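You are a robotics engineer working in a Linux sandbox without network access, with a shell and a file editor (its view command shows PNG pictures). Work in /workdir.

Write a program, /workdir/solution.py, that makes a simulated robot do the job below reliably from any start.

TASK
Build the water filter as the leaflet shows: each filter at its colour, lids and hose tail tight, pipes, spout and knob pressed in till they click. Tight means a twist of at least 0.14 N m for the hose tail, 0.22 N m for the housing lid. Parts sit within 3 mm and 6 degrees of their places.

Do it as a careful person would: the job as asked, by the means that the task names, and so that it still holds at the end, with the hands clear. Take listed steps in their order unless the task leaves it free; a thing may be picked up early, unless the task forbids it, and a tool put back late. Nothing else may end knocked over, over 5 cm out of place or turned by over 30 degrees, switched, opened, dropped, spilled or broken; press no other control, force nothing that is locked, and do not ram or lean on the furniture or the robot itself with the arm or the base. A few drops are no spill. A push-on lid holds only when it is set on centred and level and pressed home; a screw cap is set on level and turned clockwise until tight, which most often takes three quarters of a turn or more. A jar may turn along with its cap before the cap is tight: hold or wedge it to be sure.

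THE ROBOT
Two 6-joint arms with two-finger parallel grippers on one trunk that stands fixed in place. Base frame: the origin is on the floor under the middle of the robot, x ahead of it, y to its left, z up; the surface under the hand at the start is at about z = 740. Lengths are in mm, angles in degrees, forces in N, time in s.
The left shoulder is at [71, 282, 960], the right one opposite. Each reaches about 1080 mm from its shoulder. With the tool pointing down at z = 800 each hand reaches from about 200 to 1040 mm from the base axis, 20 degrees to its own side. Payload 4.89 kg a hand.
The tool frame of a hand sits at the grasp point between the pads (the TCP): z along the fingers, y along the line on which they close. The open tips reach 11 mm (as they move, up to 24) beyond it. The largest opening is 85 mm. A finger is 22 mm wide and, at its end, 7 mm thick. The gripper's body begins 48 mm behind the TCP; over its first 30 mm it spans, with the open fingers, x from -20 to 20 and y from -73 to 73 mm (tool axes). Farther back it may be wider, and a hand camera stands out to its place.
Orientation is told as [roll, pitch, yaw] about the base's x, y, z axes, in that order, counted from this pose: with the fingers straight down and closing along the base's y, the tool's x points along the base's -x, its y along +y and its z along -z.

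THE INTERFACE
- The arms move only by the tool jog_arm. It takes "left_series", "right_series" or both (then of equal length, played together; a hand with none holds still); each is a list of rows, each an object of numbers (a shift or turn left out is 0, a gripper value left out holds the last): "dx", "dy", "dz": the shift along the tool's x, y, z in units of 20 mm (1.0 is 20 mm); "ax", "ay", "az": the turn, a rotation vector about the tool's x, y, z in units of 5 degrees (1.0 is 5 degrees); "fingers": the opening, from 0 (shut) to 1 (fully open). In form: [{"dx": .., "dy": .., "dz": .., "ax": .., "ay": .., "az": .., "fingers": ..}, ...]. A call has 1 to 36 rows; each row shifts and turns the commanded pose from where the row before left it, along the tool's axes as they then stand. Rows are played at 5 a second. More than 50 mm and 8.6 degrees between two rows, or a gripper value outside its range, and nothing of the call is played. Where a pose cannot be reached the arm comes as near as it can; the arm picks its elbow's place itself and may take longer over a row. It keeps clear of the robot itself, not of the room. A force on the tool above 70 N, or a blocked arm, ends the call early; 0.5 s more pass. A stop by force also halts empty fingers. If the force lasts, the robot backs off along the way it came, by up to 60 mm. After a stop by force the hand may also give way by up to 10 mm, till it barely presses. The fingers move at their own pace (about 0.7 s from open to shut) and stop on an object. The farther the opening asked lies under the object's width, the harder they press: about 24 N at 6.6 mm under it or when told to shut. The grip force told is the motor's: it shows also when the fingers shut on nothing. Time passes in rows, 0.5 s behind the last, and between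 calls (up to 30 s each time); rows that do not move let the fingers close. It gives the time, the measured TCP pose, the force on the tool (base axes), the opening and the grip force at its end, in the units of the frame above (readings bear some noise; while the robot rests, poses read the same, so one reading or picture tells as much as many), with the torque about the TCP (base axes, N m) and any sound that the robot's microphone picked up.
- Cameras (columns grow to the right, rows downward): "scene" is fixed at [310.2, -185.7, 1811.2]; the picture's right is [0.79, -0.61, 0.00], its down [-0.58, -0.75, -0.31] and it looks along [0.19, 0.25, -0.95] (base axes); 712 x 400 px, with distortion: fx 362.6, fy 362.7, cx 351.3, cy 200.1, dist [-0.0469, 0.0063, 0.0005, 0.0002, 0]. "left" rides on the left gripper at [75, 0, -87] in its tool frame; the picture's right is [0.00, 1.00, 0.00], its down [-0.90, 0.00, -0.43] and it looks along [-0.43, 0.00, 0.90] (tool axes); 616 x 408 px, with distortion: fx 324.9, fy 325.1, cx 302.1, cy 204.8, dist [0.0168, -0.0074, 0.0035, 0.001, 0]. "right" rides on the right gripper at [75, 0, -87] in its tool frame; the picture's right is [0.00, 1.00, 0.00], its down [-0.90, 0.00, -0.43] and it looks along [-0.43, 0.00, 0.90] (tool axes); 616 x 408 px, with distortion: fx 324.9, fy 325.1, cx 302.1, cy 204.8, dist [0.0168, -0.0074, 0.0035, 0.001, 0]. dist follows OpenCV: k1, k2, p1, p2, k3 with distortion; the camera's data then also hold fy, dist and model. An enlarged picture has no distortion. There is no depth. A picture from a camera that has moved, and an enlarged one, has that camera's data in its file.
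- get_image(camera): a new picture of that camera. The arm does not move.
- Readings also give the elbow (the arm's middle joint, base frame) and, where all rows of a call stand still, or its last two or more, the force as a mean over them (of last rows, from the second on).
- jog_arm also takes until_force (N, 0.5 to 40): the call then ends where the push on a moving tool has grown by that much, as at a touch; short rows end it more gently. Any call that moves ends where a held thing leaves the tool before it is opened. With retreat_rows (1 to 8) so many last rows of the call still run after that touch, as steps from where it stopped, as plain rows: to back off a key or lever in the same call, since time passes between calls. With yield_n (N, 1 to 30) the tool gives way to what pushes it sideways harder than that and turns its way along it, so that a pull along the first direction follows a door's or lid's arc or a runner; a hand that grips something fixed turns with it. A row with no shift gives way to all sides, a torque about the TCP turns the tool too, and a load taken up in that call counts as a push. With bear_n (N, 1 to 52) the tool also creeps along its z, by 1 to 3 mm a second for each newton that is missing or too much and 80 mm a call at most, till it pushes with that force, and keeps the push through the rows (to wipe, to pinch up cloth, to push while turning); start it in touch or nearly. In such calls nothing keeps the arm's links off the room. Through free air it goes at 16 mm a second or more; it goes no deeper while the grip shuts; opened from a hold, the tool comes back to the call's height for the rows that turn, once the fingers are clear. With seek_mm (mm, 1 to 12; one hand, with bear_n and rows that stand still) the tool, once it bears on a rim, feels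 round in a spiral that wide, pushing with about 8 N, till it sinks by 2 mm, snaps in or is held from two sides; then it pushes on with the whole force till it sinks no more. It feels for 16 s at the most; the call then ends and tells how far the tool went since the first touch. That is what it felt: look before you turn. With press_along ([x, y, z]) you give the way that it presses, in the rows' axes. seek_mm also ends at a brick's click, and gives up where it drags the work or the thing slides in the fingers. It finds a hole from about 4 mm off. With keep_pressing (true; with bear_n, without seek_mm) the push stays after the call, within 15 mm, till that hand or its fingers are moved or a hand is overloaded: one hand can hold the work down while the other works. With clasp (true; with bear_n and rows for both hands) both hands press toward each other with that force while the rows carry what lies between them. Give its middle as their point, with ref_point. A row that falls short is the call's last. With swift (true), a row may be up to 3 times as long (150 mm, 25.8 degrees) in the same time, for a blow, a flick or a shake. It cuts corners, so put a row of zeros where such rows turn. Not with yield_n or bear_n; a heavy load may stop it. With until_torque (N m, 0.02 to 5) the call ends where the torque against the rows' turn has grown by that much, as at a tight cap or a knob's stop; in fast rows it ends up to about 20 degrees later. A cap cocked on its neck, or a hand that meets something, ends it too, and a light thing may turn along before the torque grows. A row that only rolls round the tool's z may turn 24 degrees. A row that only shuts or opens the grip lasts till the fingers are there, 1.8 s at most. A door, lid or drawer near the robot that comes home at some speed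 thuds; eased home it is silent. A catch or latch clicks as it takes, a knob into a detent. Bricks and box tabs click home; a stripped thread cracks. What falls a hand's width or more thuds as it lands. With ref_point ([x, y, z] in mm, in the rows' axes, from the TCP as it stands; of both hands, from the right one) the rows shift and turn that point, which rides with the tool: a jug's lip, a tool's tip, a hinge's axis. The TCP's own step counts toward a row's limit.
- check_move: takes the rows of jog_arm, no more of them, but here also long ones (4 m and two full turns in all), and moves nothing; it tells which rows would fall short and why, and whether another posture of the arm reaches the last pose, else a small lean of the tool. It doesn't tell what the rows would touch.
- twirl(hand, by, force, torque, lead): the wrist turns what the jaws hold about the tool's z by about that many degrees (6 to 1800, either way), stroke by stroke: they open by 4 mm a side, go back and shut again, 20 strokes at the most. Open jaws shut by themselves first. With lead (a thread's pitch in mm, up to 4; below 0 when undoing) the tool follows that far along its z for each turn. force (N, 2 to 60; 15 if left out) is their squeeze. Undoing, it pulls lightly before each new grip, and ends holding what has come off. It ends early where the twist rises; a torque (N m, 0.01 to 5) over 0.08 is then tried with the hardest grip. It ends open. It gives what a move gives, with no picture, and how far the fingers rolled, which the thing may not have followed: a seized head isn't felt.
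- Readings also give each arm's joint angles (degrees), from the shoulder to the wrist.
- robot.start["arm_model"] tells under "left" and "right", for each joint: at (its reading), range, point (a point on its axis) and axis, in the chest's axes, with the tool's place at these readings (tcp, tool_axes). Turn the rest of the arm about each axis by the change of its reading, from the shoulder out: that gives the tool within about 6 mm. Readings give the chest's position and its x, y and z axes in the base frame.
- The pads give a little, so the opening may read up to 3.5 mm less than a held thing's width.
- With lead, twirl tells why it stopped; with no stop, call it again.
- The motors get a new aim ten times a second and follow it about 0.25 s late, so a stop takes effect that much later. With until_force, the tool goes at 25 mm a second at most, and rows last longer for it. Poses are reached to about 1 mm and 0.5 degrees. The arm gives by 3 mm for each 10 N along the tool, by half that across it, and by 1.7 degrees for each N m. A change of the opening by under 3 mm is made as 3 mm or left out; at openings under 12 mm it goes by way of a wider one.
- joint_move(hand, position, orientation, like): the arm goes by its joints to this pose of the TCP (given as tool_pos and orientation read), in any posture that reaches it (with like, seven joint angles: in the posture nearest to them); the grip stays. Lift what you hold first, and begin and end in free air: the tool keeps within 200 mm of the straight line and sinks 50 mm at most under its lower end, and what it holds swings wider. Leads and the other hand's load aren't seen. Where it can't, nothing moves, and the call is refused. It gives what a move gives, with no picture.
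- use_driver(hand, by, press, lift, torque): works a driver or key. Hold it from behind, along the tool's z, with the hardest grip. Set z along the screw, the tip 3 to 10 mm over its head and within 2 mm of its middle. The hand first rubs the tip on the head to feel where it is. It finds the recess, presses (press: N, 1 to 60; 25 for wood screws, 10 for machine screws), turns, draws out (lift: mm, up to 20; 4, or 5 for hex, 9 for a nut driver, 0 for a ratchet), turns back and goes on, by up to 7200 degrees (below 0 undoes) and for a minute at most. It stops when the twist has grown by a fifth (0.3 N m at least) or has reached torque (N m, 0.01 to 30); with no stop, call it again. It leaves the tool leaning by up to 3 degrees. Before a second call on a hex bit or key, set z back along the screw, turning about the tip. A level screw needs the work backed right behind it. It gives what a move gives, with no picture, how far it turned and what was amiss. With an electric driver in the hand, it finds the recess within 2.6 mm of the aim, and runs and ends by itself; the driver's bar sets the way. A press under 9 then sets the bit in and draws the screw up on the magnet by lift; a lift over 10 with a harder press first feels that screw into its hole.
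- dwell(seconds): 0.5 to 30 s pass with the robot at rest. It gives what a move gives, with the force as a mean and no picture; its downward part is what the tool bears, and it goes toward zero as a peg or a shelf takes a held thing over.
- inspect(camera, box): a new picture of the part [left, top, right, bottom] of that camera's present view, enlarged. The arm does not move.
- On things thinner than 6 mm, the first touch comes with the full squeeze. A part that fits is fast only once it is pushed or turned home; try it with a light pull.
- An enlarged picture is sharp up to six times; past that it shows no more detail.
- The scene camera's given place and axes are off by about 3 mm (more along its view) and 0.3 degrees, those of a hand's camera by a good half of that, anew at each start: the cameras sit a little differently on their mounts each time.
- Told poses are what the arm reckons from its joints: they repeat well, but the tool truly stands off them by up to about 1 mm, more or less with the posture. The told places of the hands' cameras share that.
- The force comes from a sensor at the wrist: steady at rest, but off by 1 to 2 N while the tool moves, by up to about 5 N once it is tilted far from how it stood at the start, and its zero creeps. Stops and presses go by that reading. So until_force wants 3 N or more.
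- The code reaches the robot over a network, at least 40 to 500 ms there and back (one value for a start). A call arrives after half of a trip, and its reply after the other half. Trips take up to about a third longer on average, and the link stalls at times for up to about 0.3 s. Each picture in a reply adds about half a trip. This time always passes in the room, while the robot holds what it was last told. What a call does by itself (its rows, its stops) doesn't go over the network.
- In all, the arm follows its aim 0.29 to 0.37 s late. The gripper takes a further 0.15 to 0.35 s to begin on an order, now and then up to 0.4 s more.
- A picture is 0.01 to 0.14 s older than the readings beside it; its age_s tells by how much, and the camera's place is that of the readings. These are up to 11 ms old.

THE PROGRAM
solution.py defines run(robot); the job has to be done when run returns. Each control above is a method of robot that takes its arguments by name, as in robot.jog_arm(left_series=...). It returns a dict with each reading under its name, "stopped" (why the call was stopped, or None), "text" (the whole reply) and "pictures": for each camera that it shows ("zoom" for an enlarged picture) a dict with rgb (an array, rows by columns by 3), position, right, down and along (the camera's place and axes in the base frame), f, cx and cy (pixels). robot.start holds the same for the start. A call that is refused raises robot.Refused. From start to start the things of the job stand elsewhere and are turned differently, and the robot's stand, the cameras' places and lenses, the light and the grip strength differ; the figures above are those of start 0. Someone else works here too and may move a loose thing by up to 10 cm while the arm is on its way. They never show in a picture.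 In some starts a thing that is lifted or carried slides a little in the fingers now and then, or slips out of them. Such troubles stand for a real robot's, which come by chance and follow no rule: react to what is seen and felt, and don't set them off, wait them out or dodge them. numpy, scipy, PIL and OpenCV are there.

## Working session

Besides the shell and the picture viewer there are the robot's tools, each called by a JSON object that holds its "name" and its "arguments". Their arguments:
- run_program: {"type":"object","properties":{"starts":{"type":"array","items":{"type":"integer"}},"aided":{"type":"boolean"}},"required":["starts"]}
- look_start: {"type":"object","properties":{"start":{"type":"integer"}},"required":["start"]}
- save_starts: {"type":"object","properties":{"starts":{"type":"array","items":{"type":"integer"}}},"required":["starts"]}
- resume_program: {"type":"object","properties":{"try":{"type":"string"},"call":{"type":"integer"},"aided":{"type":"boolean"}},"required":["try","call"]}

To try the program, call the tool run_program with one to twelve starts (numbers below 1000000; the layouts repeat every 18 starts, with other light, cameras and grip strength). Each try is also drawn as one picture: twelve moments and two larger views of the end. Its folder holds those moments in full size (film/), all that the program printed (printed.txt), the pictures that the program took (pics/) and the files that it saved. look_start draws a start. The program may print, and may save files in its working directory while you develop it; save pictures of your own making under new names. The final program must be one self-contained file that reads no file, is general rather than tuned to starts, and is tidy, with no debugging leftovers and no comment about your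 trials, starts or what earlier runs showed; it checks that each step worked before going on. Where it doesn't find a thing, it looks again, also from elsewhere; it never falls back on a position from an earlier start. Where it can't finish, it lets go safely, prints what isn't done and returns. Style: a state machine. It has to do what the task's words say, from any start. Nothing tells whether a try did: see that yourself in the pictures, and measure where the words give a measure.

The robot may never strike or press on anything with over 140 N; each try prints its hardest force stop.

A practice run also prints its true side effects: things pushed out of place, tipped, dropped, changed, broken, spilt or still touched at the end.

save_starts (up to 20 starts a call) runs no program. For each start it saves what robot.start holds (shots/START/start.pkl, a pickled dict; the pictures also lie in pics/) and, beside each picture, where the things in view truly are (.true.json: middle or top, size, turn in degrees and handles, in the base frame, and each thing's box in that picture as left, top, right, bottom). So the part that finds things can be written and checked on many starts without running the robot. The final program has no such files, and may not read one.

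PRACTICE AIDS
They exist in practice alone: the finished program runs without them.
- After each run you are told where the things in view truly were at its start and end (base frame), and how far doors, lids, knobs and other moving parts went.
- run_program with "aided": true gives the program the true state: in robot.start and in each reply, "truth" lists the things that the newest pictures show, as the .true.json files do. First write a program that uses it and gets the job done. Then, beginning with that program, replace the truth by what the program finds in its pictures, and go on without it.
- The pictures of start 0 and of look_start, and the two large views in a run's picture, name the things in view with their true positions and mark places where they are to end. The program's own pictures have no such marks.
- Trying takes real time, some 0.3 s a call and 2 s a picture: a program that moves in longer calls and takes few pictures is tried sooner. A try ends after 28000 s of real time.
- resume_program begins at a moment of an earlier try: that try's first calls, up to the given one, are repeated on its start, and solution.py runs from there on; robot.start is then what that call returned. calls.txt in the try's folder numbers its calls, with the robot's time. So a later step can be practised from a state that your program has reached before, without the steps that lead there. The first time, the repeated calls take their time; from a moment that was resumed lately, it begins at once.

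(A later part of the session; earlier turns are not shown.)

```bash
cd /workdir && cat src/f_kinds.py
```

```text
# ---------------------------------------------------------------- the parts
# A part's frame lies at the bottom of its axis as it is to stand in the filter, with z up.
# A way to hold a part is a spin of the tool about that axis and a lean of the tool away from it.

LEANS = (0, *(sign * lean for lean in (10, 20, 30, 45, 55, 70, 90, 110, 135, 160) for sign in (1, -1)))


class Kind:
    """What is known beforehand about a sort of part."""

    symmetry = 15                               # it looks the same after a turn by this angle
    entry = 14.0                                # how far above its seat it first meets the rest
    proud = 3.5                                 # how far above its seat it may stop before it is made fast
    drop = 0.0                                  # how far above its seat it is let go
    lift = 30.0                                 # how far it is lifted before it is carried off
    spins = range(0, 360, 15)                   # spins of the tool with which it can be held
    leans = (0, 10, -10, 20, -20, 30, -30)      # leans of the tool with which it can be seated
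    lying = None                                # height and tilt of its frame when it lies on its side
    waist = None                                # least lean, height and width of a better hold from the side
    flips = False                               # it can rest upside down
    torque, lead = None, None                   # twist with which it is screwed on, and its thread's pitch
    clicks = False                              # it is pressed in
    vantage = None                              # where, from its seat, the lower end of a tube shows against the board
    contrast = 0.45                             # the least share of its outline that shows where it is seated

    def __init__(self, name, colour, outline, rods, hold, width, bite, **traits):
        """rods: the cylinders (end, end, radius) that bound it. The jaws take it at the point `hold`,
        where it is `width` wide, and their tips reach `bite` beyond."""
        self.name, self.colour, self.outline, self.silhouette = name, colour, outline, outline[0]
        self.rods, self.hold, self.width, self.bite = rods, vec(*hold), width, bite
        self.in_hand = outline
        self.__dict__.update(traits)
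        self.seating = list(itertools.product(self.spins, self.leans))
        self.bodies = [body for feature in outline for body in feature.bodies]
        self.skin = np.vstack([Pose(point, rot(swing(EZ, unit(b - a))))(circle(radius, 0, 8 if radius > 6 else 3))
                               for a, b, radius in rods
                               for point in np.linspace(a, b, int(np.linalg.norm(b - a) / 20) + 2)])
        corners = np.vstack(self.bodies)
        self.middle = (corners.min(0) + corners.max(0)) / 2
        self.height, self.radius = corners[:, 2].max(), np.ptp(corners[:, 0]) / 2
        self.size = math.hypot(self.height, 2 * self.radius)

    def handling(self):
        """All the ways to hold it."""
        return itertools.product(self.spins, LEANS)

    def grasp(self, spin, lean):
        """The tool's pose in the part's frame, and the part's width between the jaws."""
        hold, width, bite = self.hold, self.width, self.bite
        if self.waist and abs(lean) >= self.waist[0]:
            hold, width, bite = EZ * self.waist[1], self.waist[2], min(9, self.waist[2] / 2)
        elif abs(lean) > 40:
            bite = min(bite, hold[2] / 3.5, 12)
        return Pose(R=rot(EZ, spin)) * tool_pose(hold, 0, lean).backed(tip_reach(width) - bite), width

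    def rests(self):
        """The ways in which it can lie on a level face, with its middle over the origin."""
        poses = [upright((0, 0, 0), yaw) for yaw in range(0, 90 if self.symmetry == 90 else 1, 15)]
        if self.lying:
            poses += [upright(EZ * self.lying[0], yaw) * Pose(R=rot(EY, self.lying[1])) for yaw in range(0, 360, 15)]
        if self.flips:
            poses.append(Pose(EZ * self.height, rot(EY, 180)))
        return [pose.moved(pose(self.middle) * (-1, -1, 0)) for pose in poses]


class BentTube(Kind):
    """A tube bent into a J, with its hook towards -x. It is seated by its bend, and stood up by its long leg."""

    spins, symmetry, clicks, proud, lift = (0,), 360, True, 6.0, 52.0

    def __init__(self, name, span, top, drop, bends, radius, lean, vantage):
        a, (first, second) = np.linspace(0, np.pi / 2, 7), bends
        line = np.vstack([[(0, 0, 0)], np.c_[first * (np.cos(a) - 1), 0 * a, top + first * (np.sin(a) - 1)],
                          np.c_[second * (1 - np.sin(a)) - span, 0 * a, top + second * (np.cos(a) - 1)],
                          [(-span, 0, top - drop)]])
        knots, bend = line[[0, 1, 4, 7, 8, 11, 14, 15]], np.mean(bends)
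        ends = [End('white', circle(radius - 1.2), step=0.3), Crest('dark', line[1:8], radius)]
        super().__init__(name, 'rod', [Tube(None, line, radius)], [(a, b, radius) for a, b in zip(knots, knots[1:])],
                         (-0.5 * bend, 0, top - 0.4 * bend), 2 * radius, 9,
                         leans=(lean,), lying=(radius, 90), in_hand=ends, vantage=vec(*vantage))
        self.neck = EZ * (top - first - 14)

    def handling(self):
        hook, fingers = Room(Pose(), self.rods[1:]), gripper_spheres(round(self.width + 14))
        return [way for way in itertools.product(Kind.spins, [lean for lean in LEANS if 30 <= abs(lean) <= 90])
                if hook.gaps(placed(self.grasp(*way)[0], fingers))[1] > 1]

    def grasp(self, spin, lean):
        if (spin, lean) in self.seating:
            return super().grasp(spin, lean)
        slant = math.radians(abs(lean))
        bite = (3 - 11 * math.cos(slant)) / math.sin(slant)     # the tips' lower corner is 3 mm past the leg's axis
        tool = tool_pose(self.neck, 0, lean).backed(tip_reach(self.width) - bite)
        return Pose(R=rot(EZ, spin)) * tool, self.width


def stack(*cylinders):
    return [(EZ * bottom, EZ * top, radius) for radius, bottom, top in cylinders]


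def cartridge(name, colour, cue):
    outline = [Solid(cue, drum((20, 0), (20, 82), (20.3, 82), (20.3, 94.5), (19, 96))), Mark('dark', circle(5, 96))]
    return Kind(name, colour, outline, stack((20.3, 0, 96)), (0, 0, 88), 40.5, 8,
                lying=(20.3, 90), waist=(55, 55, 40), entry=86.0, drop=7.5)


FOOT = slab((-19.7, 19.7), (-19.7, 19.7), (0, 14), 4)
HOUSING = Kind('housing', 'clear',
               [Solid('blue', FOOT, drum((24.2, 14), (24.2, 85.5)), drum((28, 85.5), (28, 89)),
                      drum((23.7, 89), (23.7, 104)), step=2.5), Solid('blue', FOOT, step=0.8)],
               stack((26.3, 0, 14), (24.2, 14, 104), (28, 85.5, 89)), (0, 0, 87), 55.6, 16,
               lying=(23.5, 87), waist=(55, 55, 48.2), symmetry=90, contrast=0.15)
FILTERS = [cartridge('sediment filter', 'yellow', 'yellow'), cartridge('carbon filter', 'black', 'dark'),
           cartridge('mineral filter', 'green', 'green')]
LID = Kind('lid', 'blue',
           [Solid('blue', drum((28.8, 0), (28.8, 22), (26.3, 24.5)), drum((8.2, 24), (8.2, 35.5))),
            Mark(None, circle(8.2, 35.5), step=0.7), Mark('dark', circle(24.5), faces=-1)],
           stack((28.8, 0, 24.5), (8.2, 24, 36)), (0, 0, 14), 57.4, 7,
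           lying=(28.8, 90), flips=True, leans=(0,), entry=21.0, proud=11.0, torque=0.3, lead=3)
KNOB = Kind('knob', 'red',
            [Solid('red', drum((14.9, 0), (14.9, 16.5), (11.8, 19.5)), step=0.8), Mark('dark', circle(4.5), faces=-1)],
            stack((14.9, 0, 19.5)), (0, 0, 10), 29.5, 6,
            lying=(14.9, 90), flips=True, leans=(0, 10, -10), entry=12.0, proud=6.0, clicks=True)
TAIL = Kind('hose tail', 'yellow',
            [Solid('yellow', drum((12.8, 0), (12.8, 13.3)), drum((4.85, 13), (4.85, 30), (3.8, 35)), step=0.8)],
            stack((12.8, 0, 13.3), (4.85, 13, 35)), (0, 0, 9), 25.6, 6,
            lying=(12.8, 90), waist=(90, 26, 9.7), leans=(0,), entry=11.0, proud=7.0, torque=0.2, lead=2)
CUP = Kind('drip cup', 'grey', [Mark('blue', circle(26, 25.5)), Solid(None, drum((26, 0), (26, 25.5)), step=4)],
           stack((26, 0, 26)), (0, 0, 21), 51.7, 5, lying=(26, 90), leans=(0, 10, -10), contrast=0.12)
SEAL = Kind('seal', 'orange', [Tube('red', circle(26.5, 1.75, 32), 1.75, True)], stack((28.3, 0, 3.5)),
            (0, -25.3, 1.75), 5.2, 1.75, leans=(0,), drop=25.5, contrast=0.35)
PIPE = BentTube('link pipe', 47, 159, 37, (16, 16), 4, -20, (0, -42, 72))
SPOUT = BentTube('spout', 70, 185, 43.5, (31, 23), 5.3, -32, (0, 0, 66))
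TUBES = PIPE, SPOUT
```

```bash
cd /workdir && cat src/g_spot.py
```

```text
# ---------------------------------------------------------------- finding loose parts

SEARCH_AREA = (-255, 300), (-600, 620)
BASE_BODY = box_points((-65, 65), (-187.5, 167.5), (BOARD, 0))
RACK_BODY = box_points((38, 71), (-400, -220), (BOARD, 22))
RAIL_SITES = [(-165, -188), (-165, -272), (-150, 165)]
RAIL_TOP = BOARD + 8.75
VOXEL = 4.0
SURE = 0.75         # the least rating of a part that counts as found


def ramp(x, zero, one):
    return np.clip((x - zero) / (one - zero), 0, 1)


def beyond(points, area):
    """By how much points lie outside a rectangle, along x and y."""
    low, high = np.transpose(area)
    return points[..., :2] - np.clip(points[..., :2], low, high)


def within(points, area):
    return ~beyond(points, area).any(-1)


def floor_height(points, kind=None):
    """Height of what lies under points of the base's frame."""
    z = np.where(within(points, BOARD_AREA), BOARD, TABLE)
    z = np.where(within(points, ((-65, 65), (-187, 167))), 0.0, z)
    for x, y in RAIL_SITES if kind is SEAL else ():
        z = np.where(within(points, ((x - 16, x + 16), (y - 12, y + 12))), RAIL_TOP, z)
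    return z


def ridges(view, radii):
    """For each pixel, from 0 to 1, how much it looks like the middle of a rod with one of these radii in pixels."""
    slopes = [cv2.Sobel(cv2.GaussianBlur(view.log, (0, 0), 0.6), -1, *order) / 8 for order in ((1, 0), (0, 1))]
    best = np.zeros(view.size[::-1], np.float32)
    for angle in range(0, 180, 15):
        (x, y, _), line = bearing(angle), np.zeros((9, 9), np.float32)
        cv2.line(line, (round(4 - 4 * y), round(4 + 4 * x)), (round(4 + 4 * y), round(4 - 4 * x)), 1.0)
        across, along = (np.linalg.norm(a * slopes[0] + b * slopes[1], axis=2) for a, b in ((x, y), (-y, x)))
        edge = cv2.filter2D(np.clip((across - along) / 0.08, -1, 1).astype(np.float32), -1, line / line.sum())
        for radius in radii:
            best = np.maximum(best, np.minimum(*(ndimage.shift(edge, (r * y, r * x), order=1) for r in (-radius, radius))))
    return best


def evidence(view, base, colour):
    """For each pixel, from 0 to 1, how well it agrees with a part's colour."""
    red, green, blue = cv2.split(cv2.GaussianBlur(view.log, (0, 0), 0.7))
    a, b = red - green, green - blue
    neutral = np.abs(a) + np.abs(b)
    if colour == 'rod':
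        radii = 4.3 * view.f[0] / (view.camera.p[2] - base.p[2] + vec(50, -70))
        return ridges(view, radii) * ramp(neutral, 0.7, 0.35).astype(np.float32)
    if colour in ('clear', 'grey'):
        wood = view.fill([base(rectangle(*BOARD_AREA, BOARD))]) > view.fill([base(BASE_BODY)])
        if colour == 'clear':
            return np.where(wood, ramp(a + b, 0.48, 0.3), ramp(a + b, -0.03, -0.11)).astype(np.float32)
        return (ramp(neutral, 0.25, 0.1) * ramp(green, -1.3, -1) * ramp(a + b, -0.12, -0.05)
                * np.where(wood, 1, ramp(green, -0.3, -0.5))).astype(np.float32)
    return {'yellow': lambda: ramp(b, 0.47, 0.65) * ramp(a, 0.55, 0.45),
            'green': lambda: ramp(a, -0.2, -0.4) * ramp(b, 0.1, 0.25),
            'red': lambda: ramp(a, 0.5, 0.68) * ramp(b - a / 2, 0.15, 0.05),
            'orange': lambda: ramp(a, 0.35, 0.46) * ramp(b, 0.2, 0.3) * ramp(b, 0.8, 0.65),
            'blue': lambda: ramp(a + b, -0.25, -0.45) * ramp(b, -0.12, -0.25),
            'black': lambda: ramp(green, -0.8, -1.0) * ramp(neutral, 0.4, 0.25)}[colour]()


def agreement(views, maps, kind, pose, shifts):
    """How well the colour fills a part's outline and ends at it, for the pose moved by each shift."""
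    total, count = np.zeros((2, 2, len(shifts)))
    centre = pose.moved(shifts.mean(0))
    for view, colour in zip(views, maps):
        if not view.inside(view.project(centre(kind.middle)), -20):
            continue
        eye = centre.inv()(view.camera.p)
        points, along, out = kind.silhouette.edges(eye)
        if not len(points):
            continue
        points, along, out = (a[::len(points) // 40 + 1] for a in (points, along, out))
        normal = np.cross(along, points - eye)
        normal *= np.sign((normal * out).sum(1, keepdims=True)) / np.linalg.norm(normal, axis=1, keepdims=True)
        thin = isinstance(kind.silhouette, Tube)
        inner = points - out if thin else np.r_[points - 3 * normal, (points + kind.middle)[::2] / 2]
        for k, probes in enumerate((inner, points + 4 * normal)):
            pixels = view.project(pose(probes) + shifts[:, None])
            weight = view.shows(pixels) * view.scale(centre.p) / len(probes)
            total[k] += (sample(colour, pixels) * weight).sum(1)
            count[k] += weight.sum(1)
    return (total[0] / (count[0] + 0.08)) - 0.8 * (total[1] + 0.03) / (count[1] + 0.06)


def settle(views, base, kind, pose, reaches):
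    """Fits a resting part; it may be tipped only where it lies across an edge."""
    middle = pose(kind.middle)
    feet = base.inv()(np.r_[middle + circle(kind.radius, 0, 8), pose([(0, 0, 0), (0, 0, kind.height)])])
    level = np.ptp(floor_height(feet)) == 0
    start = [pose]
    if not level and pose.tilt < 45 and kind.height < 2 * kind.radius:
        over = base.R[:, :2] @ beyond(base.inv()(middle), np.add(BOARD_AREA, (kind.radius / 2, -kind.radius / 2)))
        if over.any() and pose.tilt < 5:
            tipped = Pose(middle * (1, 1, 0) + EZ * (base.p[2] + BOARD - 2), rot(np.cross(EZ, unit(over)), 17) @ pose.R)
            start.append(tipped.moved((middle - tipped(kind.middle)) * (1, 1, 0)))
    fits = []
    for guess in start:
        give = 0.1 if level or guess.tilt < 1 else 4
        sigma = 6, 6, 0.6 + give / 2, give, give, 12 * (guess.tilt > 45 or kind.symmetry > 15)
        fits.append(fit(views, kind.outline, guess, sigma, reaches, Pose(middle)))
    return max(fits, key=lambda found: found[1])


def spot(views, base, kind, wanted):
    """Searches the views for up to `wanted` parts of a kind that rest on a level face."""
    maps = [evidence(view, base, kind.colour) for view in views]
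    to_base, guesses = base.inv(), []
    for way in range(3):
        rests = [Pose(R=base.R) * rest for rest in kind.rests() if round(rest.tilt / 90) == way]
        if not rests:
            continue
        cells = np.zeros((220, 320), np.uint8)
        for view, colour in zip(views, maps):
            scale = view.f[0] / (view.camera.p[2] - base.p[2])
            thick = not isinstance(kind.silhouette, Tube)
            body = cv2.blur(colour * (view.hidden == 0), (int(scale * (10 if thick else 56)) + 1,) * 2)
            pixels = np.argwhere(body[::2, ::2] > (0.6 if thick else 0.07))[:, ::-1] * 2
            if len(pixels):
                points = to_base(view.on_plane(pixels, base.p[2] + BOARD + rests[0](kind.middle)[2]))
                keep = within(points, SEARCH_AREA)
                cells[tuple(np.round((points[keep, :2] + (400, 640)) / 4).astype(int).T)] = 1
        labels, count = ndimage.label(cv2.dilate(cells, np.ones((2, 2), np.uint8)))
        for number in range(1, count + 1):
            seeds = np.argwhere(labels == number) * 4.0 - (400, 640)
            if kind.radius > 18 and kind is not SEAL:
                seeds = seeds[seeds.sum(1) % 8 == 0]
            if not 4 < len(seeds) < 3000:
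                continue
            seeds = base(np.c_[seeds, floor_height(seeds, kind)])
            for rest in rests:
                scores = agreement(views, maps, kind, rest, seeds)
                best = np.argsort(-scores)
                for _ in range(wanted):
                    if len(best) and scores[best[0]] > 0.25:
                        guesses.append((scores[best[0]], rest.moved(seeds[best[0]])))
                        best = best[np.linalg.norm(seeds[best] - seeds[best[0]], axis=1) > 1.6 * kind.radius]
    guesses.sort(key=lambda guess: -guess[0])
    found = []
    while guesses and len(found) < wanted:
        first = guesses[0][1](kind.middle)
        close = [np.linalg.norm(pose(kind.middle) - first) < 0.8 * kind.size for _, pose in guesses]
        rivals = {}
        for (score, pose), is_close in zip(guesses, close):
            if is_close and score > guesses[0][0] - 0.25:
                side = 45 < pose.tilt < 135 and pose.z @ guesses[0][1].z > 0
                rivals.setdefault((round(pose.tilt / 90), side), pose)
        rated = []
        for (way, _), pose in rivals.items():
            pose, share = settle(views, base, kind, pose, (5, 4, 3, 2, 1.5))
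            rated.append((rating(views, maps, kind, pose, share) - (0, 0.02, 0.1)[way], pose))
        score, pose = max(rated, key=lambda entry: entry[0])
        if score > SURE:
            found.append((pose, score))
            views = [view.without([pose(body) for body in kind.bodies]) for view in views]
        else:
            pose = guesses[0][1]
        guesses = [(s, p) for s, p in guesses
                   if np.linalg.norm(p(kind.middle) - pose(kind.middle)) > 1.6 * kind.radius and
                   np.linalg.norm(p(kind.middle) - first) > 1.0]
    return found


def rating(views, maps, kind, pose, share):
    """How sure it is that a part is there, from its colour and the share of its outline that was found."""
    fill = agreement(views, maps, kind, pose, np.zeros((1, 3)))[0]
    return 0.68 * (fill + share) if kind in TUBES else fill + share / 2


def climb(support, kind, count):
    """Poses at which a part's shape best fills a volume, found by random steps from random beginnings."""
    if isinstance(kind.silhouette, Tube):
        points = kind.silhouette.points[::5]
        weights = 1 + 0.7 * (points[:, 0] < -1) * (kind in TUBES)
    else:
        out = kind.skin - kind.middle
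        out /= np.linalg.norm(out, axis=1, keepdims=True)
        points, weights = np.r_[kind.skin - 4 * out, kind.skin + 8 * out], np.repeat((1, -0.7), len(out))
    apply = lambda R, v: np.einsum('nij,nj->ni', R, v)
    rate = lambda p, R: ndimage.map_coordinates(support, (np.einsum('nij,kj->ink', R, points) + p.T[..., None]) / VOXEL,
                                                order=1) @ weights
    dice, pivot = np.random.default_rng(0), EZ * kind.middle[2]
    peaks = np.argwhere(support > 0.1)
    if len(peaks) < 5:
        return []
    odds = support[tuple(peaks.T)].astype(float) ** 3
    R = Rotation.random(100000, random_state=0).as_matrix()
    p = dice.choice(peaks, len(R), p=odds / odds.sum()) * VOXEL - apply(R, dice.choice(points[weights > 0], len(R)))
    score = rate(p, R)
    for size in np.geomspace(3000, 150, 250).astype(int):
        keep = np.argsort(-score)[:size]
        p, R, score = p[keep], R[keep], score[keep]
        turn, shift = dice.normal(0, 1, (2, size, 3)) * dice.choice((0.5, 1, 2.5, 6), (size, 1))
        leap = dice.random(size) < 0.35
        turn[leap], shift[leap] = dice.normal(0, 1, (2, leap.sum(), 1)) * [[120 * EZ], [20 * EZ]]
        turn = Rotation.from_rotvec(turn, degrees=True).as_matrix()
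        turn[leap & (dice.random(size) < 0.3)] *= (1, -1, -1)
        q, S = p + apply(R, pivot + shift - turn @ pivot), R @ turn
        new = rate(q, S)
        better = new > score
        p[better], R[better], score[better] = q[better], S[better], new[better]
    poses, marks = [], points if kind in TUBES else vec(-30, 30)[:, None] * EZ + pivot
    for k in np.argsort(-score):
        pose = Pose(p[k], R[k])
        if all(np.linalg.norm(pose(marks) - other(marks), axis=1).mean() > 10 for other in poses):
            poses.append(pose)
    return poses[:count]


def spot_fallen(views, base, kind, others, guesses):
    """Searches the views for a part that may rest at any angle, on or against others. Gives its pose and rating."""
    maps = [evidence(view, base, kind.colour) for view in views]
    alike = [body for part in others if part.kind.colour == kind.colour for body in part.bodies]
    if kind in TUBES:
        rim = rectangle(*BOARD_AREA)
        alike += [base(box_points((-6, 6), (-6, 6), (TABLE, BOARD)) + ends[:, None]).reshape(-1, 3)
                  for ends in np.stack([rim, np.roll(rim, 1, 0)], 1)]
    views = [view.without(alike).without([body for part in others for body in part.bodies],
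                                         cv2.dilate(colour, np.ones((5, 5))) > 0.5) for view, colour in zip(views, maps)]
    corner, far = np.transpose([*SEARCH_AREA, (TABLE, 200 if kind in TUBES else 160)])
    cells = np.indices(((far - corner) / VOXEL).astype(int)).transpose(1, 2, 3, 0) * VOXEL + corner
    total, count, points = 0, 1, base(cells)
    for view, colour in zip(views, maps):
        pixels = view.project(points)
        seen = view.shows(pixels)
        total, count = total + sample(cv2.GaussianBlur(colour, (0, 0), 0.9), pixels) * seen, count + seen
    free = (cells[..., 2] > floor_height(cells) - 6) & ~within(cells, ((150 if kind in TUBES else 200, FAR), (-400, 340)))
    support = (total / count * free) ** 1.5
    poses = [base * pose.moved(corner) for pose in climb(support, kind, 4)]
    if kind not in TUBES:
        poses = [pose * about(kind.middle, rot(EZ, roll) @ rot(EX, flip)) for pose in poses[:2] for flip in (0, 180)
                 for roll in ((0, 30, 60) if kind is HOUSING else (0,))]

    def refine(pose):
        pose, share = fit(views, kind.outline, pose, (4, 4, 5, 7, 7, 7), (6, 4, 3, 2, 1.5, 1.2), Pose(pose(kind.middle)))
        return pose, rating(views, maps, kind, pose, share)

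    rated, dice = [refine(pose) for pose in poses + guesses], np.random.default_rng(0)
    for _ in range(20):
        best = max(rated, key=lambda entry: entry[1])[0]
        rated.append(refine(best * about(dice.choice(kind.skin), rot(dice.normal(0, 900 / kind.size, 3).clip(-15, 15)))))
    pose, rated = max(rated, key=lambda entry: entry[1])
    return pose * about(kind.middle, rot(EX, 180 * (kind is SEAL and pose.tilt > 90))), rated


def sight(view, base, part):
    """Looks closely at a loose part. Gives its pose and how sure that is."""
    kind = part.kind
    pose, share = settle([view], base, kind, part.pose, (5, 3, 2, 1.5, 1))
    return pose, rating([view], [evidence(view, base, kind.colour)], kind, pose, share)


def seated(view, kind, seat):
    """Fits a part that was put in its seat. A seal may hang askew there, and the filter hides its far side."""
    guesses, sigma = [seat], (0.6, 0.6, 6, 2, 2, 0)
    if kind is SEAL:
        view, sigma = view.without([seat(drum((21.5, 12), (21.5, 24)))]), (1, 1, 3, 5, 5, 0)
        guesses += [Pose(seat.p + 7 * EZ, rot(bearing(a), 16) @ seat.R) for a in range(0, 360, 60)]
    return max((fit([view], kind.outline, guess, sigma, (5, 4, 2.5, 1.5, 1)) for guess in guesses),
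               key=lambda found: found[1])


def spot_racked(views, base, kind, wanted):
    """Looks for up to `wanted` bent tubes that stand in their holes of the rack."""
    above, found = Tube(None, np.r_[[EZ * 45], kind.silhouette.line[1:]], kind.silhouette.radius), []
    for hole in RACK_HOLES[3:] if kind is SPOUT else RACK_HOLES[:3]:
        guess = base * Pose(hole, rot(EY, -0.7))
        pose, share = fit(views, [above], guess, (0.3, 0.3, 0.2, 0.15, 0.05, 2), (4, 3, 2, 1.2), Pose(guess(EZ * 22)))
        if share > 0.35:
            found.append((pose, share + 0.5))
    return sorted(found, key=lambda entry: -entry[1])[:wanted]


def find_parts(views, base, steps, upset=None):
    """Searches the views for a loose part for each open step. A part of the kind `upset` may have fallen."""
    built = [Part(step.kind, base * step.seat) for step in steps if step.done]
    wanted = [step.kind for step in steps if not step.done]
    fixed = [base(label(y, -2)) for y in STATIONS] + [base(drum((7, 0), (7, 13), centre=c)) for c in (STUD, SHAFT)]
    views = [view.without(fixed) for view in views]
    kinds = [kind for kind in (*FILTERS, LID, KNOB, TAIL, SEAL, CUP, HOUSING, *TUBES) if kind in wanted]
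    ratings = {}
    for kind in kinds:
        rest = [view.without([body for part in built + list(ratings) if kind not in TUBES or part.kind not in TUBES
                              for body in part.bodies]) for view in views]
        for pose, rated in (spot_racked if kind in TUBES else spot)(rest, base, kind, wanted.count(kind)):
            ratings[Part(kind, pose)] = rated
    for kind in kinds:
        own = [part for part in ratings if part.kind is kind]
        weakest = min(own, key=ratings.get) if len(own) == wanted.count(kind) else None
        if kind is upset or not weakest:
            seats = [base * step.seat for step in steps if step.kind is kind and not step.done]
            pose, rated = spot_fallen(views, base, kind, built + [part for part in ratings if part is not weakest], seats)
            if rated > (ratings[weakest] + 0.08 if weakest else SURE):
                ratings.pop(weakest, None)
                ratings[Part(kind, pose)] = rated
    return list(ratings)


def read_labels(view, base):
    """The filters in the order that the colours of the base's labels ask for."""
    pixels = [view.project(base(trace(label(y, 4), 2)[0])) for y in STATIONS]
    match = {kind: [sample(evidence(view, base, kind.colour), spots).mean() for spots in pixels] for kind in FILTERS}
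    return max(itertools.permutations(FILTERS), key=lambda order: sum(match[kind][k] for k, kind in enumerate(order)))
```

```bash
cd /workdir && cat src/h_room.py src/i_hand.py
```

```text
# ---------------------------------------------------------------- keeping clear

FAR = 3000
FURNITURE = np.array([((-255, FAR), (-FAR, FAR), (-FAR, TABLE)), (*BOARD_AREA, (TABLE, BOARD)),
                      ((-FAR, FAR), (-FAR, -622), (-FAR, FAR)), ((-FAR, FAR), (640, FAR), (TABLE, 90)),
                      *(np.c_[body.min(0), body.max(0)] for body in (BASE_BODY, RACK_BODY))], float)
LEAFLET = np.array([((138, FAR), (-400, y), (TABLE, 316)) for y in (200, 340)], float)    # surely, and perhaps
FITTINGS = [(vec(*site, BOARD), vec(*site, RAIL_TOP - 1), 38) for site in RAIL_SITES]
FITTINGS += [(vec(*site, 0), vec(*site, 12), 6) for site in (STUD, SHAFT)]


def beads(a, b, radius, count):
    return np.c_[np.linspace(a, b, count), np.full(count, float(radius))]


def placed(pose, spheres):
    return np.c_[pose(spheres[:, :3]), spheres[:, 3]]


@functools.lru_cache(None)
def gripper_spheres(opening):
    """Spheres (x, y, z, radius) in the tool's frame that bound the gripper and its camera."""
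    half, tip = opening / 2, tip_reach(opening)
    finger = np.vstack([*(beads((x, half + 4, tip - 4), (x, half + 4, tip - 39), 4, 6) for x in (-7, 0, 7)),
                        *(beads((-11, y, tip), (11, y, tip), 0, 5) for y in (half, half + 7)),
                        [(0, half + 7, tip - 16, 6), (0, half + 10, tip - 27, 9), (0, half + 15, tip - 38, 11)],
                        *(beads((x, half + 22.5, tip - 51), (x, 58, -80), 9, 4) for x in (-6, 6)),
                        *(beads((x, half + 8, tip - 46), (x, 13, -77), 8, 4) for x in (-12, 12))])
    return np.vstack([finger, finger * (1, -1, 1, 1), beads((0, -18, -68), (0, 18, -68), 20, 3),
                      beads((-38, 0, -92), (52, 0, -95), 20, 5), beads((0, 0, -108), (0, 0, -215), 46, 5),
                      *(beads((x, -12, -99), (x, 12, -99), 19, 2) for x in (72, 86))])


def arm_spheres(joints, tool):
    elbow, fore, knee, wrist = joints
    return np.vstack([beads(elbow, fore, 54, 9), beads(fore + 22 * unit(fore - knee), knee, 54, 5),
                      beads(knee + 22 * unit(knee - wrist), wrist, 54, 4), [(*(wrist - 22 * tool.z), 54)]])


def box_distance(points, boxes):
    over = np.abs(points[:, None] - np.mean(boxes, 2)) - np.diff(boxes)[..., 0] / 2
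    return np.linalg.norm(np.maximum(over, 0), axis=2) + np.minimum(over.max(2), 0)


class Part:
    """A part and where it is."""

    def __init__(self, kind, pose):
        self.kind, self.pose = kind, pose

    @property
    def middle(self):
        return self.pose(self.kind.middle)

    @property
    def bodies(self):
        return [self.pose(body) for body in self.kind.bodies]

    @property
    def spheres(self):
        return np.c_[self.pose(self.kind.skin), np.full(len(self.kind.skin), 5.0)]

    @property
    def rods(self):
        return [(self.pose(a), self.pose(b), radius) for a, b, radius in self.kind.rods]


class Room:
    """Everything that a hand has to keep clear of."""

    def __init__(self, base, rods):
        self.base, self.to_base = base, base.inv()
        rods = FITTINGS + [(self.to_base(a), self.to_base(b), radius) for a, b, radius in rods]
        a, b, self.radius = (np.array(column) for column in zip(*rods))
        self.centre, self.half = (a + b) / 2, np.linalg.norm(b - a, axis=1) / 2
        self.axis = (b - a) / self.half[:, None] / 2

    def gaps(self, spheres):
        """The least distance of the spheres from anything, from the parts, and from where the leaflet may stand."""
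        points, size = self.to_base(spheres[:, :3]), spheres[:, 3:]
        along = points @ self.axis.T - (self.centre * self.axis).sum(1)
        square = (points ** 2).sum(1)[:, None] - 2 * points @ self.centre.T + (self.centre ** 2).sum(1)
        out, past = np.sqrt(np.maximum(square - along ** 2, 0)) - self.radius, np.abs(along) - self.half
        rods = np.hypot(np.maximum(out, 0), np.maximum(past, 0)) + np.minimum(np.maximum(out, past), 0) - size
        surely, perhaps = (box_distance(points - np.outer(points[:, 2], EX) / 4, LEAFLET) - size).min(0)
        return (min(rods.min(), surely, (box_distance(points, FURNITURE) - size).min()),
                rods[:, len(FITTINGS):].min(initial=FAR), perhaps)


# ---------------------------------------------------------------- the hands

TURN_LIMIT = 168        # of the wrist
CEILING = 95            # height over the base above which nothing loose stands
STILL = [{}] * 3


def burden(opening, load):
    """Spheres round the gripper and its load, in the tool's frame."""
    return np.r_[gripper_spheres(round(opening)), load.spheres] if load else gripper_spheres(round(opening))


class Hand:
    """One arm with its gripper and its camera."""

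    def __init__(self, robot, side):
        self.robot, self.side = robot, side
        self.arm = Kinematics(robot.start['arm_model'][side], vec(*robot.start['chest position']))
        self.home = tool_pose((330, 450 if side == 'left' else -400, 1100))
        self.mount, self.white = MOUNT, np.zeros(3)
        self.load, self.width = None, 0.0       # the part held, with its pose in the tool's frame
        self.heard = ''
        self.read(robot.start)
        self.tare = self.force

    def read(self, reply):
        turn = Rotation.from_euler('xyz', reply[self.side + '_orientation'], degrees=True)
        self.pose = Pose(reply[self.side + '_tool_pos'], turn.as_matrix() @ DOWN)
        self.opening, self.force = reply[self.side + '_opening'], vec(*reply[self.side + '_wrist_force'])
        self.stopped = reply['stopped'] or ''
        self.heard += str(reply.get('heard', ''))

    @property
    def held(self):
        return Part(self.load.kind, self.pose * self.load.pose)

    @property
    def push(self):
        """The force on the tool since its last guarded move began."""
        return self.force - self.tare

    def jog(self, rows, **options):
        self.read(self.robot.jog_arm(**{self.side + '_series': rows}, **options))
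        if self.load and ('left the tool' in self.stopped or self.opening < max(self.width - 7, self.width / 2)):
            name, self.load = self.load.kind.name, None
            raise Trouble(f'the {name} slipped out of the fingers')

    def follow(self, poses, **options):
        rows = []
        for a, b in zip([self.pose] + poses, poses):
            change = a.inv() * b
            rows.append(dict(zip(('dx', 'dy', 'dz', 'ax', 'ay', 'az'), np.r_[change.p / 20, rotvec(change.R) / 5].tolist())))
        for first in range(0, len(rows), 36):
            self.jog(rows[first:first + 36], **options)
            if self.stopped:
                break

    def between(self, a, b, step):
        """Poses on the straight way from a to b, turning the way that the wrist can."""
        (lean, yaw), (last_lean, last_yaw) = lean_and_yaw(a.R), lean_and_yaw(b.R)
        turn, ends = wrap(last_yaw - yaw), [self.arm.solve(pose) for pose in (a, b)]
        if all(ends):
            turn += 360 * round((ends[1][0] - ends[0][0] - turn) / 360)
        angle = math.hypot(turn, np.linalg.norm(last_lean - lean))
        count = max(1, math.ceil(max(np.linalg.norm(b.p - a.p) / step, angle / min(step, 7.5))))
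        return [Pose(a.p + (b.p - a.p) * t, rot(lean + (last_lean - lean) * t) @ rot(EZ, yaw + turn * t) @ DOWN)
                for t in np.arange(1, count + 1) / count]

    def move(self, goal, step=20):
        self.follow(self.between(self.pose, goal, step))

    def feel(self, goal, force, step=2.5):
        """Moves straight on until the push has grown by `force`. Tells whether it did."""
        self.tare = self.force
        self.follow(self.between(self.pose, goal, step), until_force=force)
        return bool(self.stopped)

    def relax(self):
        """Gives way until the arm is no longer sprung against what it touches."""
        if np.linalg.norm(self.push) > 3:
            self.move(self.pose.moved(0.15 * (self.push + self.pose.z * (self.push @ self.pose.z))), 5)

    def open(self, opening):
        self.load = None
        if abs(opening - self.opening) > 1.5:
            self.jog([{'fingers': min(opening / 85, 1.0)}])

    def shut(self):
        self.jog([{'fingers': 0.0}])

    def picture(self):
        return self.robot.get_image(camera=self.side)['pictures'][self.side]

    def view(self, picture=None, tool=None):
        return View(picture or self.picture(), tool or self.pose, self.mount, self.opening, self.white)

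    def spheres(self, tool, opening, load=None):
        """Spheres round the arm, the gripper and its load at a pose; None where that is out of reach."""
        solution = self.arm.solve(tool)
        if not solution or abs(solution[0]) > TURN_LIMIT:
            return None
        return np.r_[placed(tool, burden(opening, load)), arm_spheres(solution[1], tool)]

    def rods(self):
        """The forearm and the gripper where they wait while the other hand works."""
        joints = [*self.arm.solve(self.home)[1], self.home.p]
        return [(a, b, 80) for a, b in zip(joints, joints[1:])]

    def route(self, room, start, goal, opening, load=None):
        """The corners of a clear way: straight up, across, and straight down. None if there is none."""
        across = [start] + self.between(start, goal, 15)
        tips = burden(opening, load)[:, :3]
        level = room.base.p[2] - min((tips @ pose.R[2]).min() for pose in across)
        for height in level + np.arange(20 if load else CEILING, 290, 25):
            way = []
            for pose in across:
                tries = np.arange(max(height, pose.p[2]), min(start.p[2], goal.p[2]) - 60, -10)
                pose = next((pose.at_height(z) for z in tries if self.arm.solve(pose.at_height(z))), pose)
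                spheres = self.spheres(pose, opening, load)
                if spheres is None:
                    return None
                anything, parts, _ = room.gaps(spheres)
                if anything < 0 or parts < 8:
                    break
                way.append(pose)
            else:
                return way
        return None

    def travel(self, room, goal):
        way = self.route(room, self.pose, goal, self.opening, self.load)
        if not way:
            raise Trouble(f'the {self.side} hand finds no clear way')
        step = 32 if self.load else 46
        poses = self.between(self.pose, way[0], step) + [way[0]] if way[0].p[2] > self.pose.p[2] + 1 else [self.pose]
        for pose, following in zip(way[1:], way[2:] + [None]):
            if not following or len(self.between(poses[-1], following, step)) > 1:
                poses += self.between(poses[-1], pose, step)
        if way[-1].p[2] > goal.p[2] + 5:
            poses += [way[-1]] * 2
        self.follow(poses + self.between(way[-1], goal, step))
        if np.linalg.norm(self.pose.p - goal.p) > 6 or np.linalg.norm(rotvec(self.pose.R.T @ goal.R)) > 3:
            raise Trouble(f'the {self.side} hand did not arrive: {self.stopped or "it fell short"}')
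```

```bash
cd /workdir && cat src/j_plan.py
```

```text
# ---------------------------------------------------------------- planning

STANDOFF = 70           # how far behind a hold the hand stops to look
HOVER = 9               # how far above its first touch a part is held to aim it
RACK_DROP = 20          # how far above the floor of the rack a tube is let go


class Step:
    """A place in the filter that wants a part."""

    def __init__(self, kind, x, y, z):
        self.kind, self.seat = kind, Pose((x, y, z))
        self.done = False


def leaflet_steps(filters):
    steps = [Step(CUP, *CUP_WELL, POCKET), Step(KNOB, *SHAFT, 1), Step(TAIL, *STUD, 0)]
    for kinds, x, z in (([HOUSING] * 3, 0, POCKET), (filters, 0, 4), ([SEAL] * 3, 0, 76), ([LID] * 3, 0, 79.3),
                        ([PIPE] * 3, PIPE_HOLE, POCKET)):
        steps += [Step(kind, x, y, z) for kind, y in zip(kinds, STATIONS)]
    return steps + [Step(SPOUT, *SPOUT_HOLE, POCKET)]


class Move:
    """One way to take a part and to put it down, in its seat or aside."""

    def __init__(self, hand, part, spin, lean):
        self.hand, self.part, self.spin, self.lean = hand, part, spin, lean
        self.grasp, self.width = part.kind.grasp(spin, lean)
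        self.cost, self.opening = 0.0, self.width
        self.by_leg = part.kind in TUBES and (spin, lean) not in part.kind.seating
        self.gropes = self.by_leg or part.kind is SEAL      # the finger tips feel for what the part lies on
        self.goal, self.drop, self.step, self.undoing = None, 0.0, None, False

    def to(self, goal, cost, drop, step=None):
        move = copy.copy(self)
        move.goal, move.cost, move.drop, move.step = goal, self.cost + cost, drop, step
        return move

    def undone(self):
        """The move that puts the part back where it came from."""
        move = self.to(self.part.pose, 0, 0)
        move.undoing = True
        return move

    @property
    def racks(self):
        """Whether it stands a tube in the rack."""
        return self.part.kind in TUBES and not self.step and self.goal.tilt < 10

    @property
    def hover(self):
        """Where the part is held just before it is lowered."""
        kind = self.part.kind
        return self.goal.raised(max(kind.entry, self.drop) + HOVER if self.step else kind.lift)

    @property
    def lookout(self):
        """Where the part is held to aim it."""
        vantage = self.part.kind.vantage
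        return self.goal.moved(self.goal.R @ vantage) if self.step and vantage is not None else self.hover


class Bench:
    """What is known about the work, and the moves that can be made in it."""

    def __init__(self, hands):
        self.hands, self.base = hands, None
        self.loose, self.steps = [], []
        self.failed = []        # (hand, tool pose) of holds that did not work

    def seat(self, step):
        return self.base * step.seat

    def parts(self, without=()):
        seated = [Part(step.kind, self.seat(step)) for step in self.steps if step.done]
        return seated + [part for part in self.loose if part not in without]

    def room(self, hand, without=()):
        rods = [rod for part in self.parts(without) for rod in part.rods]
        return Room(self.base, rods + [rod for other in self.hands if other is not hand for rod in other.rods()])

    def access(self, room, hand, tool, opening, high=None):
        """What it costs to work at a pose of the tool; None where that can't be done."""
        if tool.z[2] > -0.45 or abs(tool.R[2, 1]) > 0.4:
            return None
        spheres = []
        for pose in (tool.backed(STANDOFF), tool, tool.backed(20), tool.raised(high or 30)):
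            spheres.append(hand.spheres(pose, opening))
            if spheres[-1] is None:
                return None
        anything, parts, leaflet = room.gaps(np.vstack(spheres))
        if anything < 0.4 or parts < 1:
            return None
        tilt, turn = 180 - tool.tilt, hand.arm.solve(tool)[0]
        return (tilt / 8 + (turn / 110) ** 2 + max(0, 16 - parts) ** 2 / 25 + max(0, -leaflet) / 5
                + (np.linalg.norm(hand.pose.p - hand.home.p) < 10))

    def picks(self, part, ways, without=()):
        """The ways in which a part can be taken, the best first."""
        found, ways = [], list(ways)
        for hand in self.hands:
            room = self.room(hand, (part, *without))
            for spin, lean in ways:
                move = Move(hand, part, spin, lean)
                tool = part.pose * move.grasp
                for play, extra in ((min(14, 1.7 * move.width), 0), (7, 4)):
                    cost = self.access(room, hand, tool.raised(1.5 * move.gropes), move.width + play)
                    if cost is not None:
                        tried = sum(who is hand and np.linalg.norm(tool.p - pose.p) < 30
                                    and np.linalg.norm(rotvec(tool.R.T @ pose.R)) < 20 for who, pose in self.failed)
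                        move.cost = cost + extra + 5 * tried + 3 * (part.kind is SEAL and spin != 0)
                        move.opening = move.width + play
                        found.append(move)
                        break
        return sorted(found, key=lambda move: move.cost)

    def place(self, room, move, goal, least, seating=False):
        """The cost of putting a part down, and how far above its goal, by `least` or more, it has to be let go."""
        kind, hand = move.part.kind, move.hand
        for drop in np.arange(least, least + 3, 1.25):
            tool = goal.raised(drop) * move.grasp
            cost = self.access(room, hand, tool, move.opening, seating and max(kind.entry - drop, 0) + HOVER)
            if cost is None:
                continue
            if seating and kind.torque:
                fingers = gripper_spheres(round(move.width + 9))
                sweep = [placed(tool.turned(yaw), fingers) for yaw in range(0, 360, 15)]
                if hand.arm.solve(tool)[0] < 125 - TURN_LIMIT or room.gaps(np.vstack(sweep))[0] < 0.4:
                    return None
            return cost + drop - least, drop
        return None

    def first_clear(self, moves, without=()):
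        """The cheapest of the moves for which the way from the pick to the goal is clear."""
        for move in sorted(moves, key=lambda move: move.cost)[:25]:
            room, load = self.room(move.hand, (move.part, *without)), Part(move.part.kind, move.grasp.inv())
            start = move.part.pose.raised(move.part.kind.lift) * move.grasp
            if move.hand.route(room, start, move.lookout * move.grasp, move.width, load):
                return move
        return None

    def direct(self, part, step, without=()):
        """The best move that takes a part straight to its seat."""
        if part.pose.tilt > 60:
            return None
        rooms = {hand: self.room(hand, (part, *without)) for hand in self.hands}
        places, moves = {}, []
        for pick in self.picks(part, part.kind.seating, without):
            for turn in range(0, 360, part.kind.symmetry):
                goal, key = self.seat(step) * upright((0, 0, 0), turn), (pick.hand, pick.lean, pick.opening, (pick.spin + turn) % 360)
                if key not in places:
                    places[key] = self.place(rooms[pick.hand], pick, goal, part.kind.drop, True)
                if places[key]:
                    moves.append(pick.to(goal, *places[key], step))
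        return self.first_clear(moves, without)

    def free_spots(self, part, avoid=()):
        """Places on the board with room for a part, the roomiest first and no two close together."""
        room, rated = self.room(self.hands[0], (part,)), []
        (x0, x1), (y0, y1) = BOARD_AREA
        for x, y in itertools.product(np.arange(x0 + 40, x1 - 40, 15), np.arange(y0 + 50, y1 - 40, 15)):
            point = self.base(vec(x, y, BOARD))
            anything, parts, _ = room.gaps(np.array([(*point + EZ * z, 0) for z in (4, 40, 80)]))
            edge = min(np.linalg.norm(beyond(vec(x, y, 0), np.c_[body.min(0), body.max(0)][:2])) for body in (BASE_BODY, RACK_BODY))
            gap = min(parts, 2 * edge - 20, *(np.hypot(x - a, y - b) - 25 for a, b in RAIL_SITES)) - part.kind.radius
            if anything > 0 and gap > 12 and all(np.linalg.norm((point - other)[:2]) > 140 for other in avoid):
                rated.append((min(gap, 60) - np.hypot(x + 140, y) / 15, point))
        spots = []
        for _, point in sorted(rated, key=lambda entry: -entry[0]):
            if all(np.linalg.norm(point - other) > 50 for other in spots):
                spots.append(point)
        return spots[:6]

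    def aside(self, part, picks, tilt, useful=lambda part: True, avoid=()):
        """The best move that puts a part on a free spot, standing (tilt 0) or lying, so that it is of use there."""
        kind = part.kind
        rest = next((rest for rest in kind.rests() if abs(rest.tilt - tilt) < 10), None)
        rooms = {hand: self.room(hand, (part,)) for hand in self.hands}
        for point in self.free_spots(part, avoid) if rest else ():
            moves = []
            for pick, yaw in itertools.product(picks, range(0, 360, 30)):
                for roll in np.array((0, 180) if tilt else (0,)) - (90 if kind in TUBES else pick.spin):
                    goal = Pose(point, self.base.R).turned(yaw) * rest * upright((0, 0, 0), roll)
                    place = self.place(rooms[pick.hand], pick, goal, 0)
                    if place:
                        moves.append(pick.to(goal, *place))
            for _ in range(4 if tilt else 1):
                move = self.first_clear(moves)
                if not move:
                    break
                index = self.loose.index(part)
                self.loose[index] = Part(kind, move.goal)
                good = useful(self.loose[index])
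                self.loose[index] = part
                if good:
                    return move
                moves = [other for other in moves if other.goal.z @ move.goal.z < 0.7]
        return None

    def relay(self, part, tilt, useful=lambda part: True, avoid=()):
        picks = [pick for pick in self.picks(part, part.kind.handling()) if abs(abs(pick.lean) - tilt) < 60]
        picks.sort(key=lambda pick: pick.cost + abs(abs(pick.lean) - tilt) / 8)
        return self.aside(part, picks[:10], tilt, useful, avoid)

    def rack(self, part, step):
        """The best move that stands a fallen tube in a free hole of the rack."""
        picks, moves = [pick for pick in self.picks(part, part.kind.handling()) if abs(pick.lean) < 60][:16], []
        rooms = {hand: self.room(hand, (part,)) for hand in self.hands}
        for hole, yaw in itertools.product(RACK_HOLES[3:] if part.kind is SPOUT else RACK_HOLES[:3], range(0, 360, 30)):
            stood = Part(part.kind, self.base * upright(hole, yaw))
            onward = picks and rooms[self.hands[0]].gaps(stood.spheres)[1] > 3 and self.direct(stood, step, (part,))
            for pick in picks if onward else ():
                place = self.place(rooms[pick.hand], pick, stood.pose, RACK_DROP)
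                if place:
                    moves.append(pick.to(stood.pose, place[0] + onward.cost, place[1]))
        return self.first_clear(moves)

    def detour(self, part, step):
        """A move that puts a part where it can be taken to its seat, or at least where it can be stood up."""
        if part.kind in TUBES:
            return self.rack(part, step) or self.relay(part, 90, lambda moved: self.rack(moved, step))
        crowd = [other for other in self.loose if other is not part and np.linalg.norm(other.middle - self.seat(step).p) < 130]
        return (self.relay(part, 0, lambda moved: self.direct(moved, step, crowd))
                or self.relay(part, 90, lambda moved: self.relay(moved, 0)))

    def make_room(self, part, step, works):
        """A move that takes away the neighbour but for which the part could be moved."""
        sites = part.middle, self.seat(step).p
        others = [other for other in self.loose if other is not part and other.kind not in TUBES]
        others.sort(key=lambda other: min(np.linalg.norm(other.middle - site) for site in sites))
        for count, other in itertools.product((0, 4), others[:4]):
            rest = copy.copy(self)
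            rest.loose = [kept for kept in self.loose if kept is not other and kept not in others[:count]]
            if works(rest):
                move = self.relay(other, 0, avoid=sites) or self.relay(other, 90, avoid=sites)
                if move:
                    return move
        return None

    def in_the_way(self, part):
        """Whether a loose part has come to lie on the filter, or is a tube that has fallen."""
        if part.kind in TUBES and part.pose.tilt > 10:
            return True
        return within(self.base.inv()(part.middle), ((-65, 65), (-187, 167)))

    def next_move(self, step):
        """The next move towards filling a step: straight there, by way of a free spot, or making room."""
        parts = sorted((part for part in self.loose if part.kind is step.kind), key=lambda part: part.pose.tilt)
        parts = [part for part in parts if self.in_the_way(part)][:1] or parts
        moves = list(filter(None, (self.direct(part, step) for part in parts)))
        if moves:
            return min(moves, key=lambda move: move.cost)
        for part in parts:
            move = (self.make_room(part, step, lambda bench: bench.direct(part, step))
                    or self.detour(part, step)
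                    or self.make_room(part, step, lambda bench: bench.detour(part, step)))
            if move:
                return move
        return None

    def drag(self, part):
        """The hand, its pose and the shift with which a finger tip on a wedged part best draws it into the open."""
        skin, best = part.pose(part.kind.skin), None
        high = skin[skin[:, 2] > skin[:, 2].max() - 4 - part.kind.size / 10]
        for hand in self.hands:
            room = self.room(hand, (part,))
            shifts = [45 * bearing(angle) for angle in range(0, 360, 30)]
            gains = [sum(min(room.gaps(part.spheres + (*shift * t + 9 * EZ, 0))[0], 20) for t in (0.3, 0.6, 1))
                     + min(room.gaps(part.spheres + (*shift, 0))[1], 40) - (self.base.inv()(part.middle + shift)[0] + 120) ** 2 / 1500
                     for shift in shifts]
            for point, yaw, k in itertools.product(high, range(-90, 90, 30), np.argsort(gains)[-3:]):
                tool = tool_pose(point + EZ * tip_reach(0), yaw)
                costs = [self.access(room, hand, pose, 0) for pose in (tool, tool.moved(shifts[k]))]
                if None not in costs:
                    cost = sum(costs) + np.linalg.norm((point - part.middle)[:2]) / 10 - gains[k]
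                    if not best or cost < best[0]:
                        best = cost, hand, tool, shifts[k]
        return best and best[1:]
```

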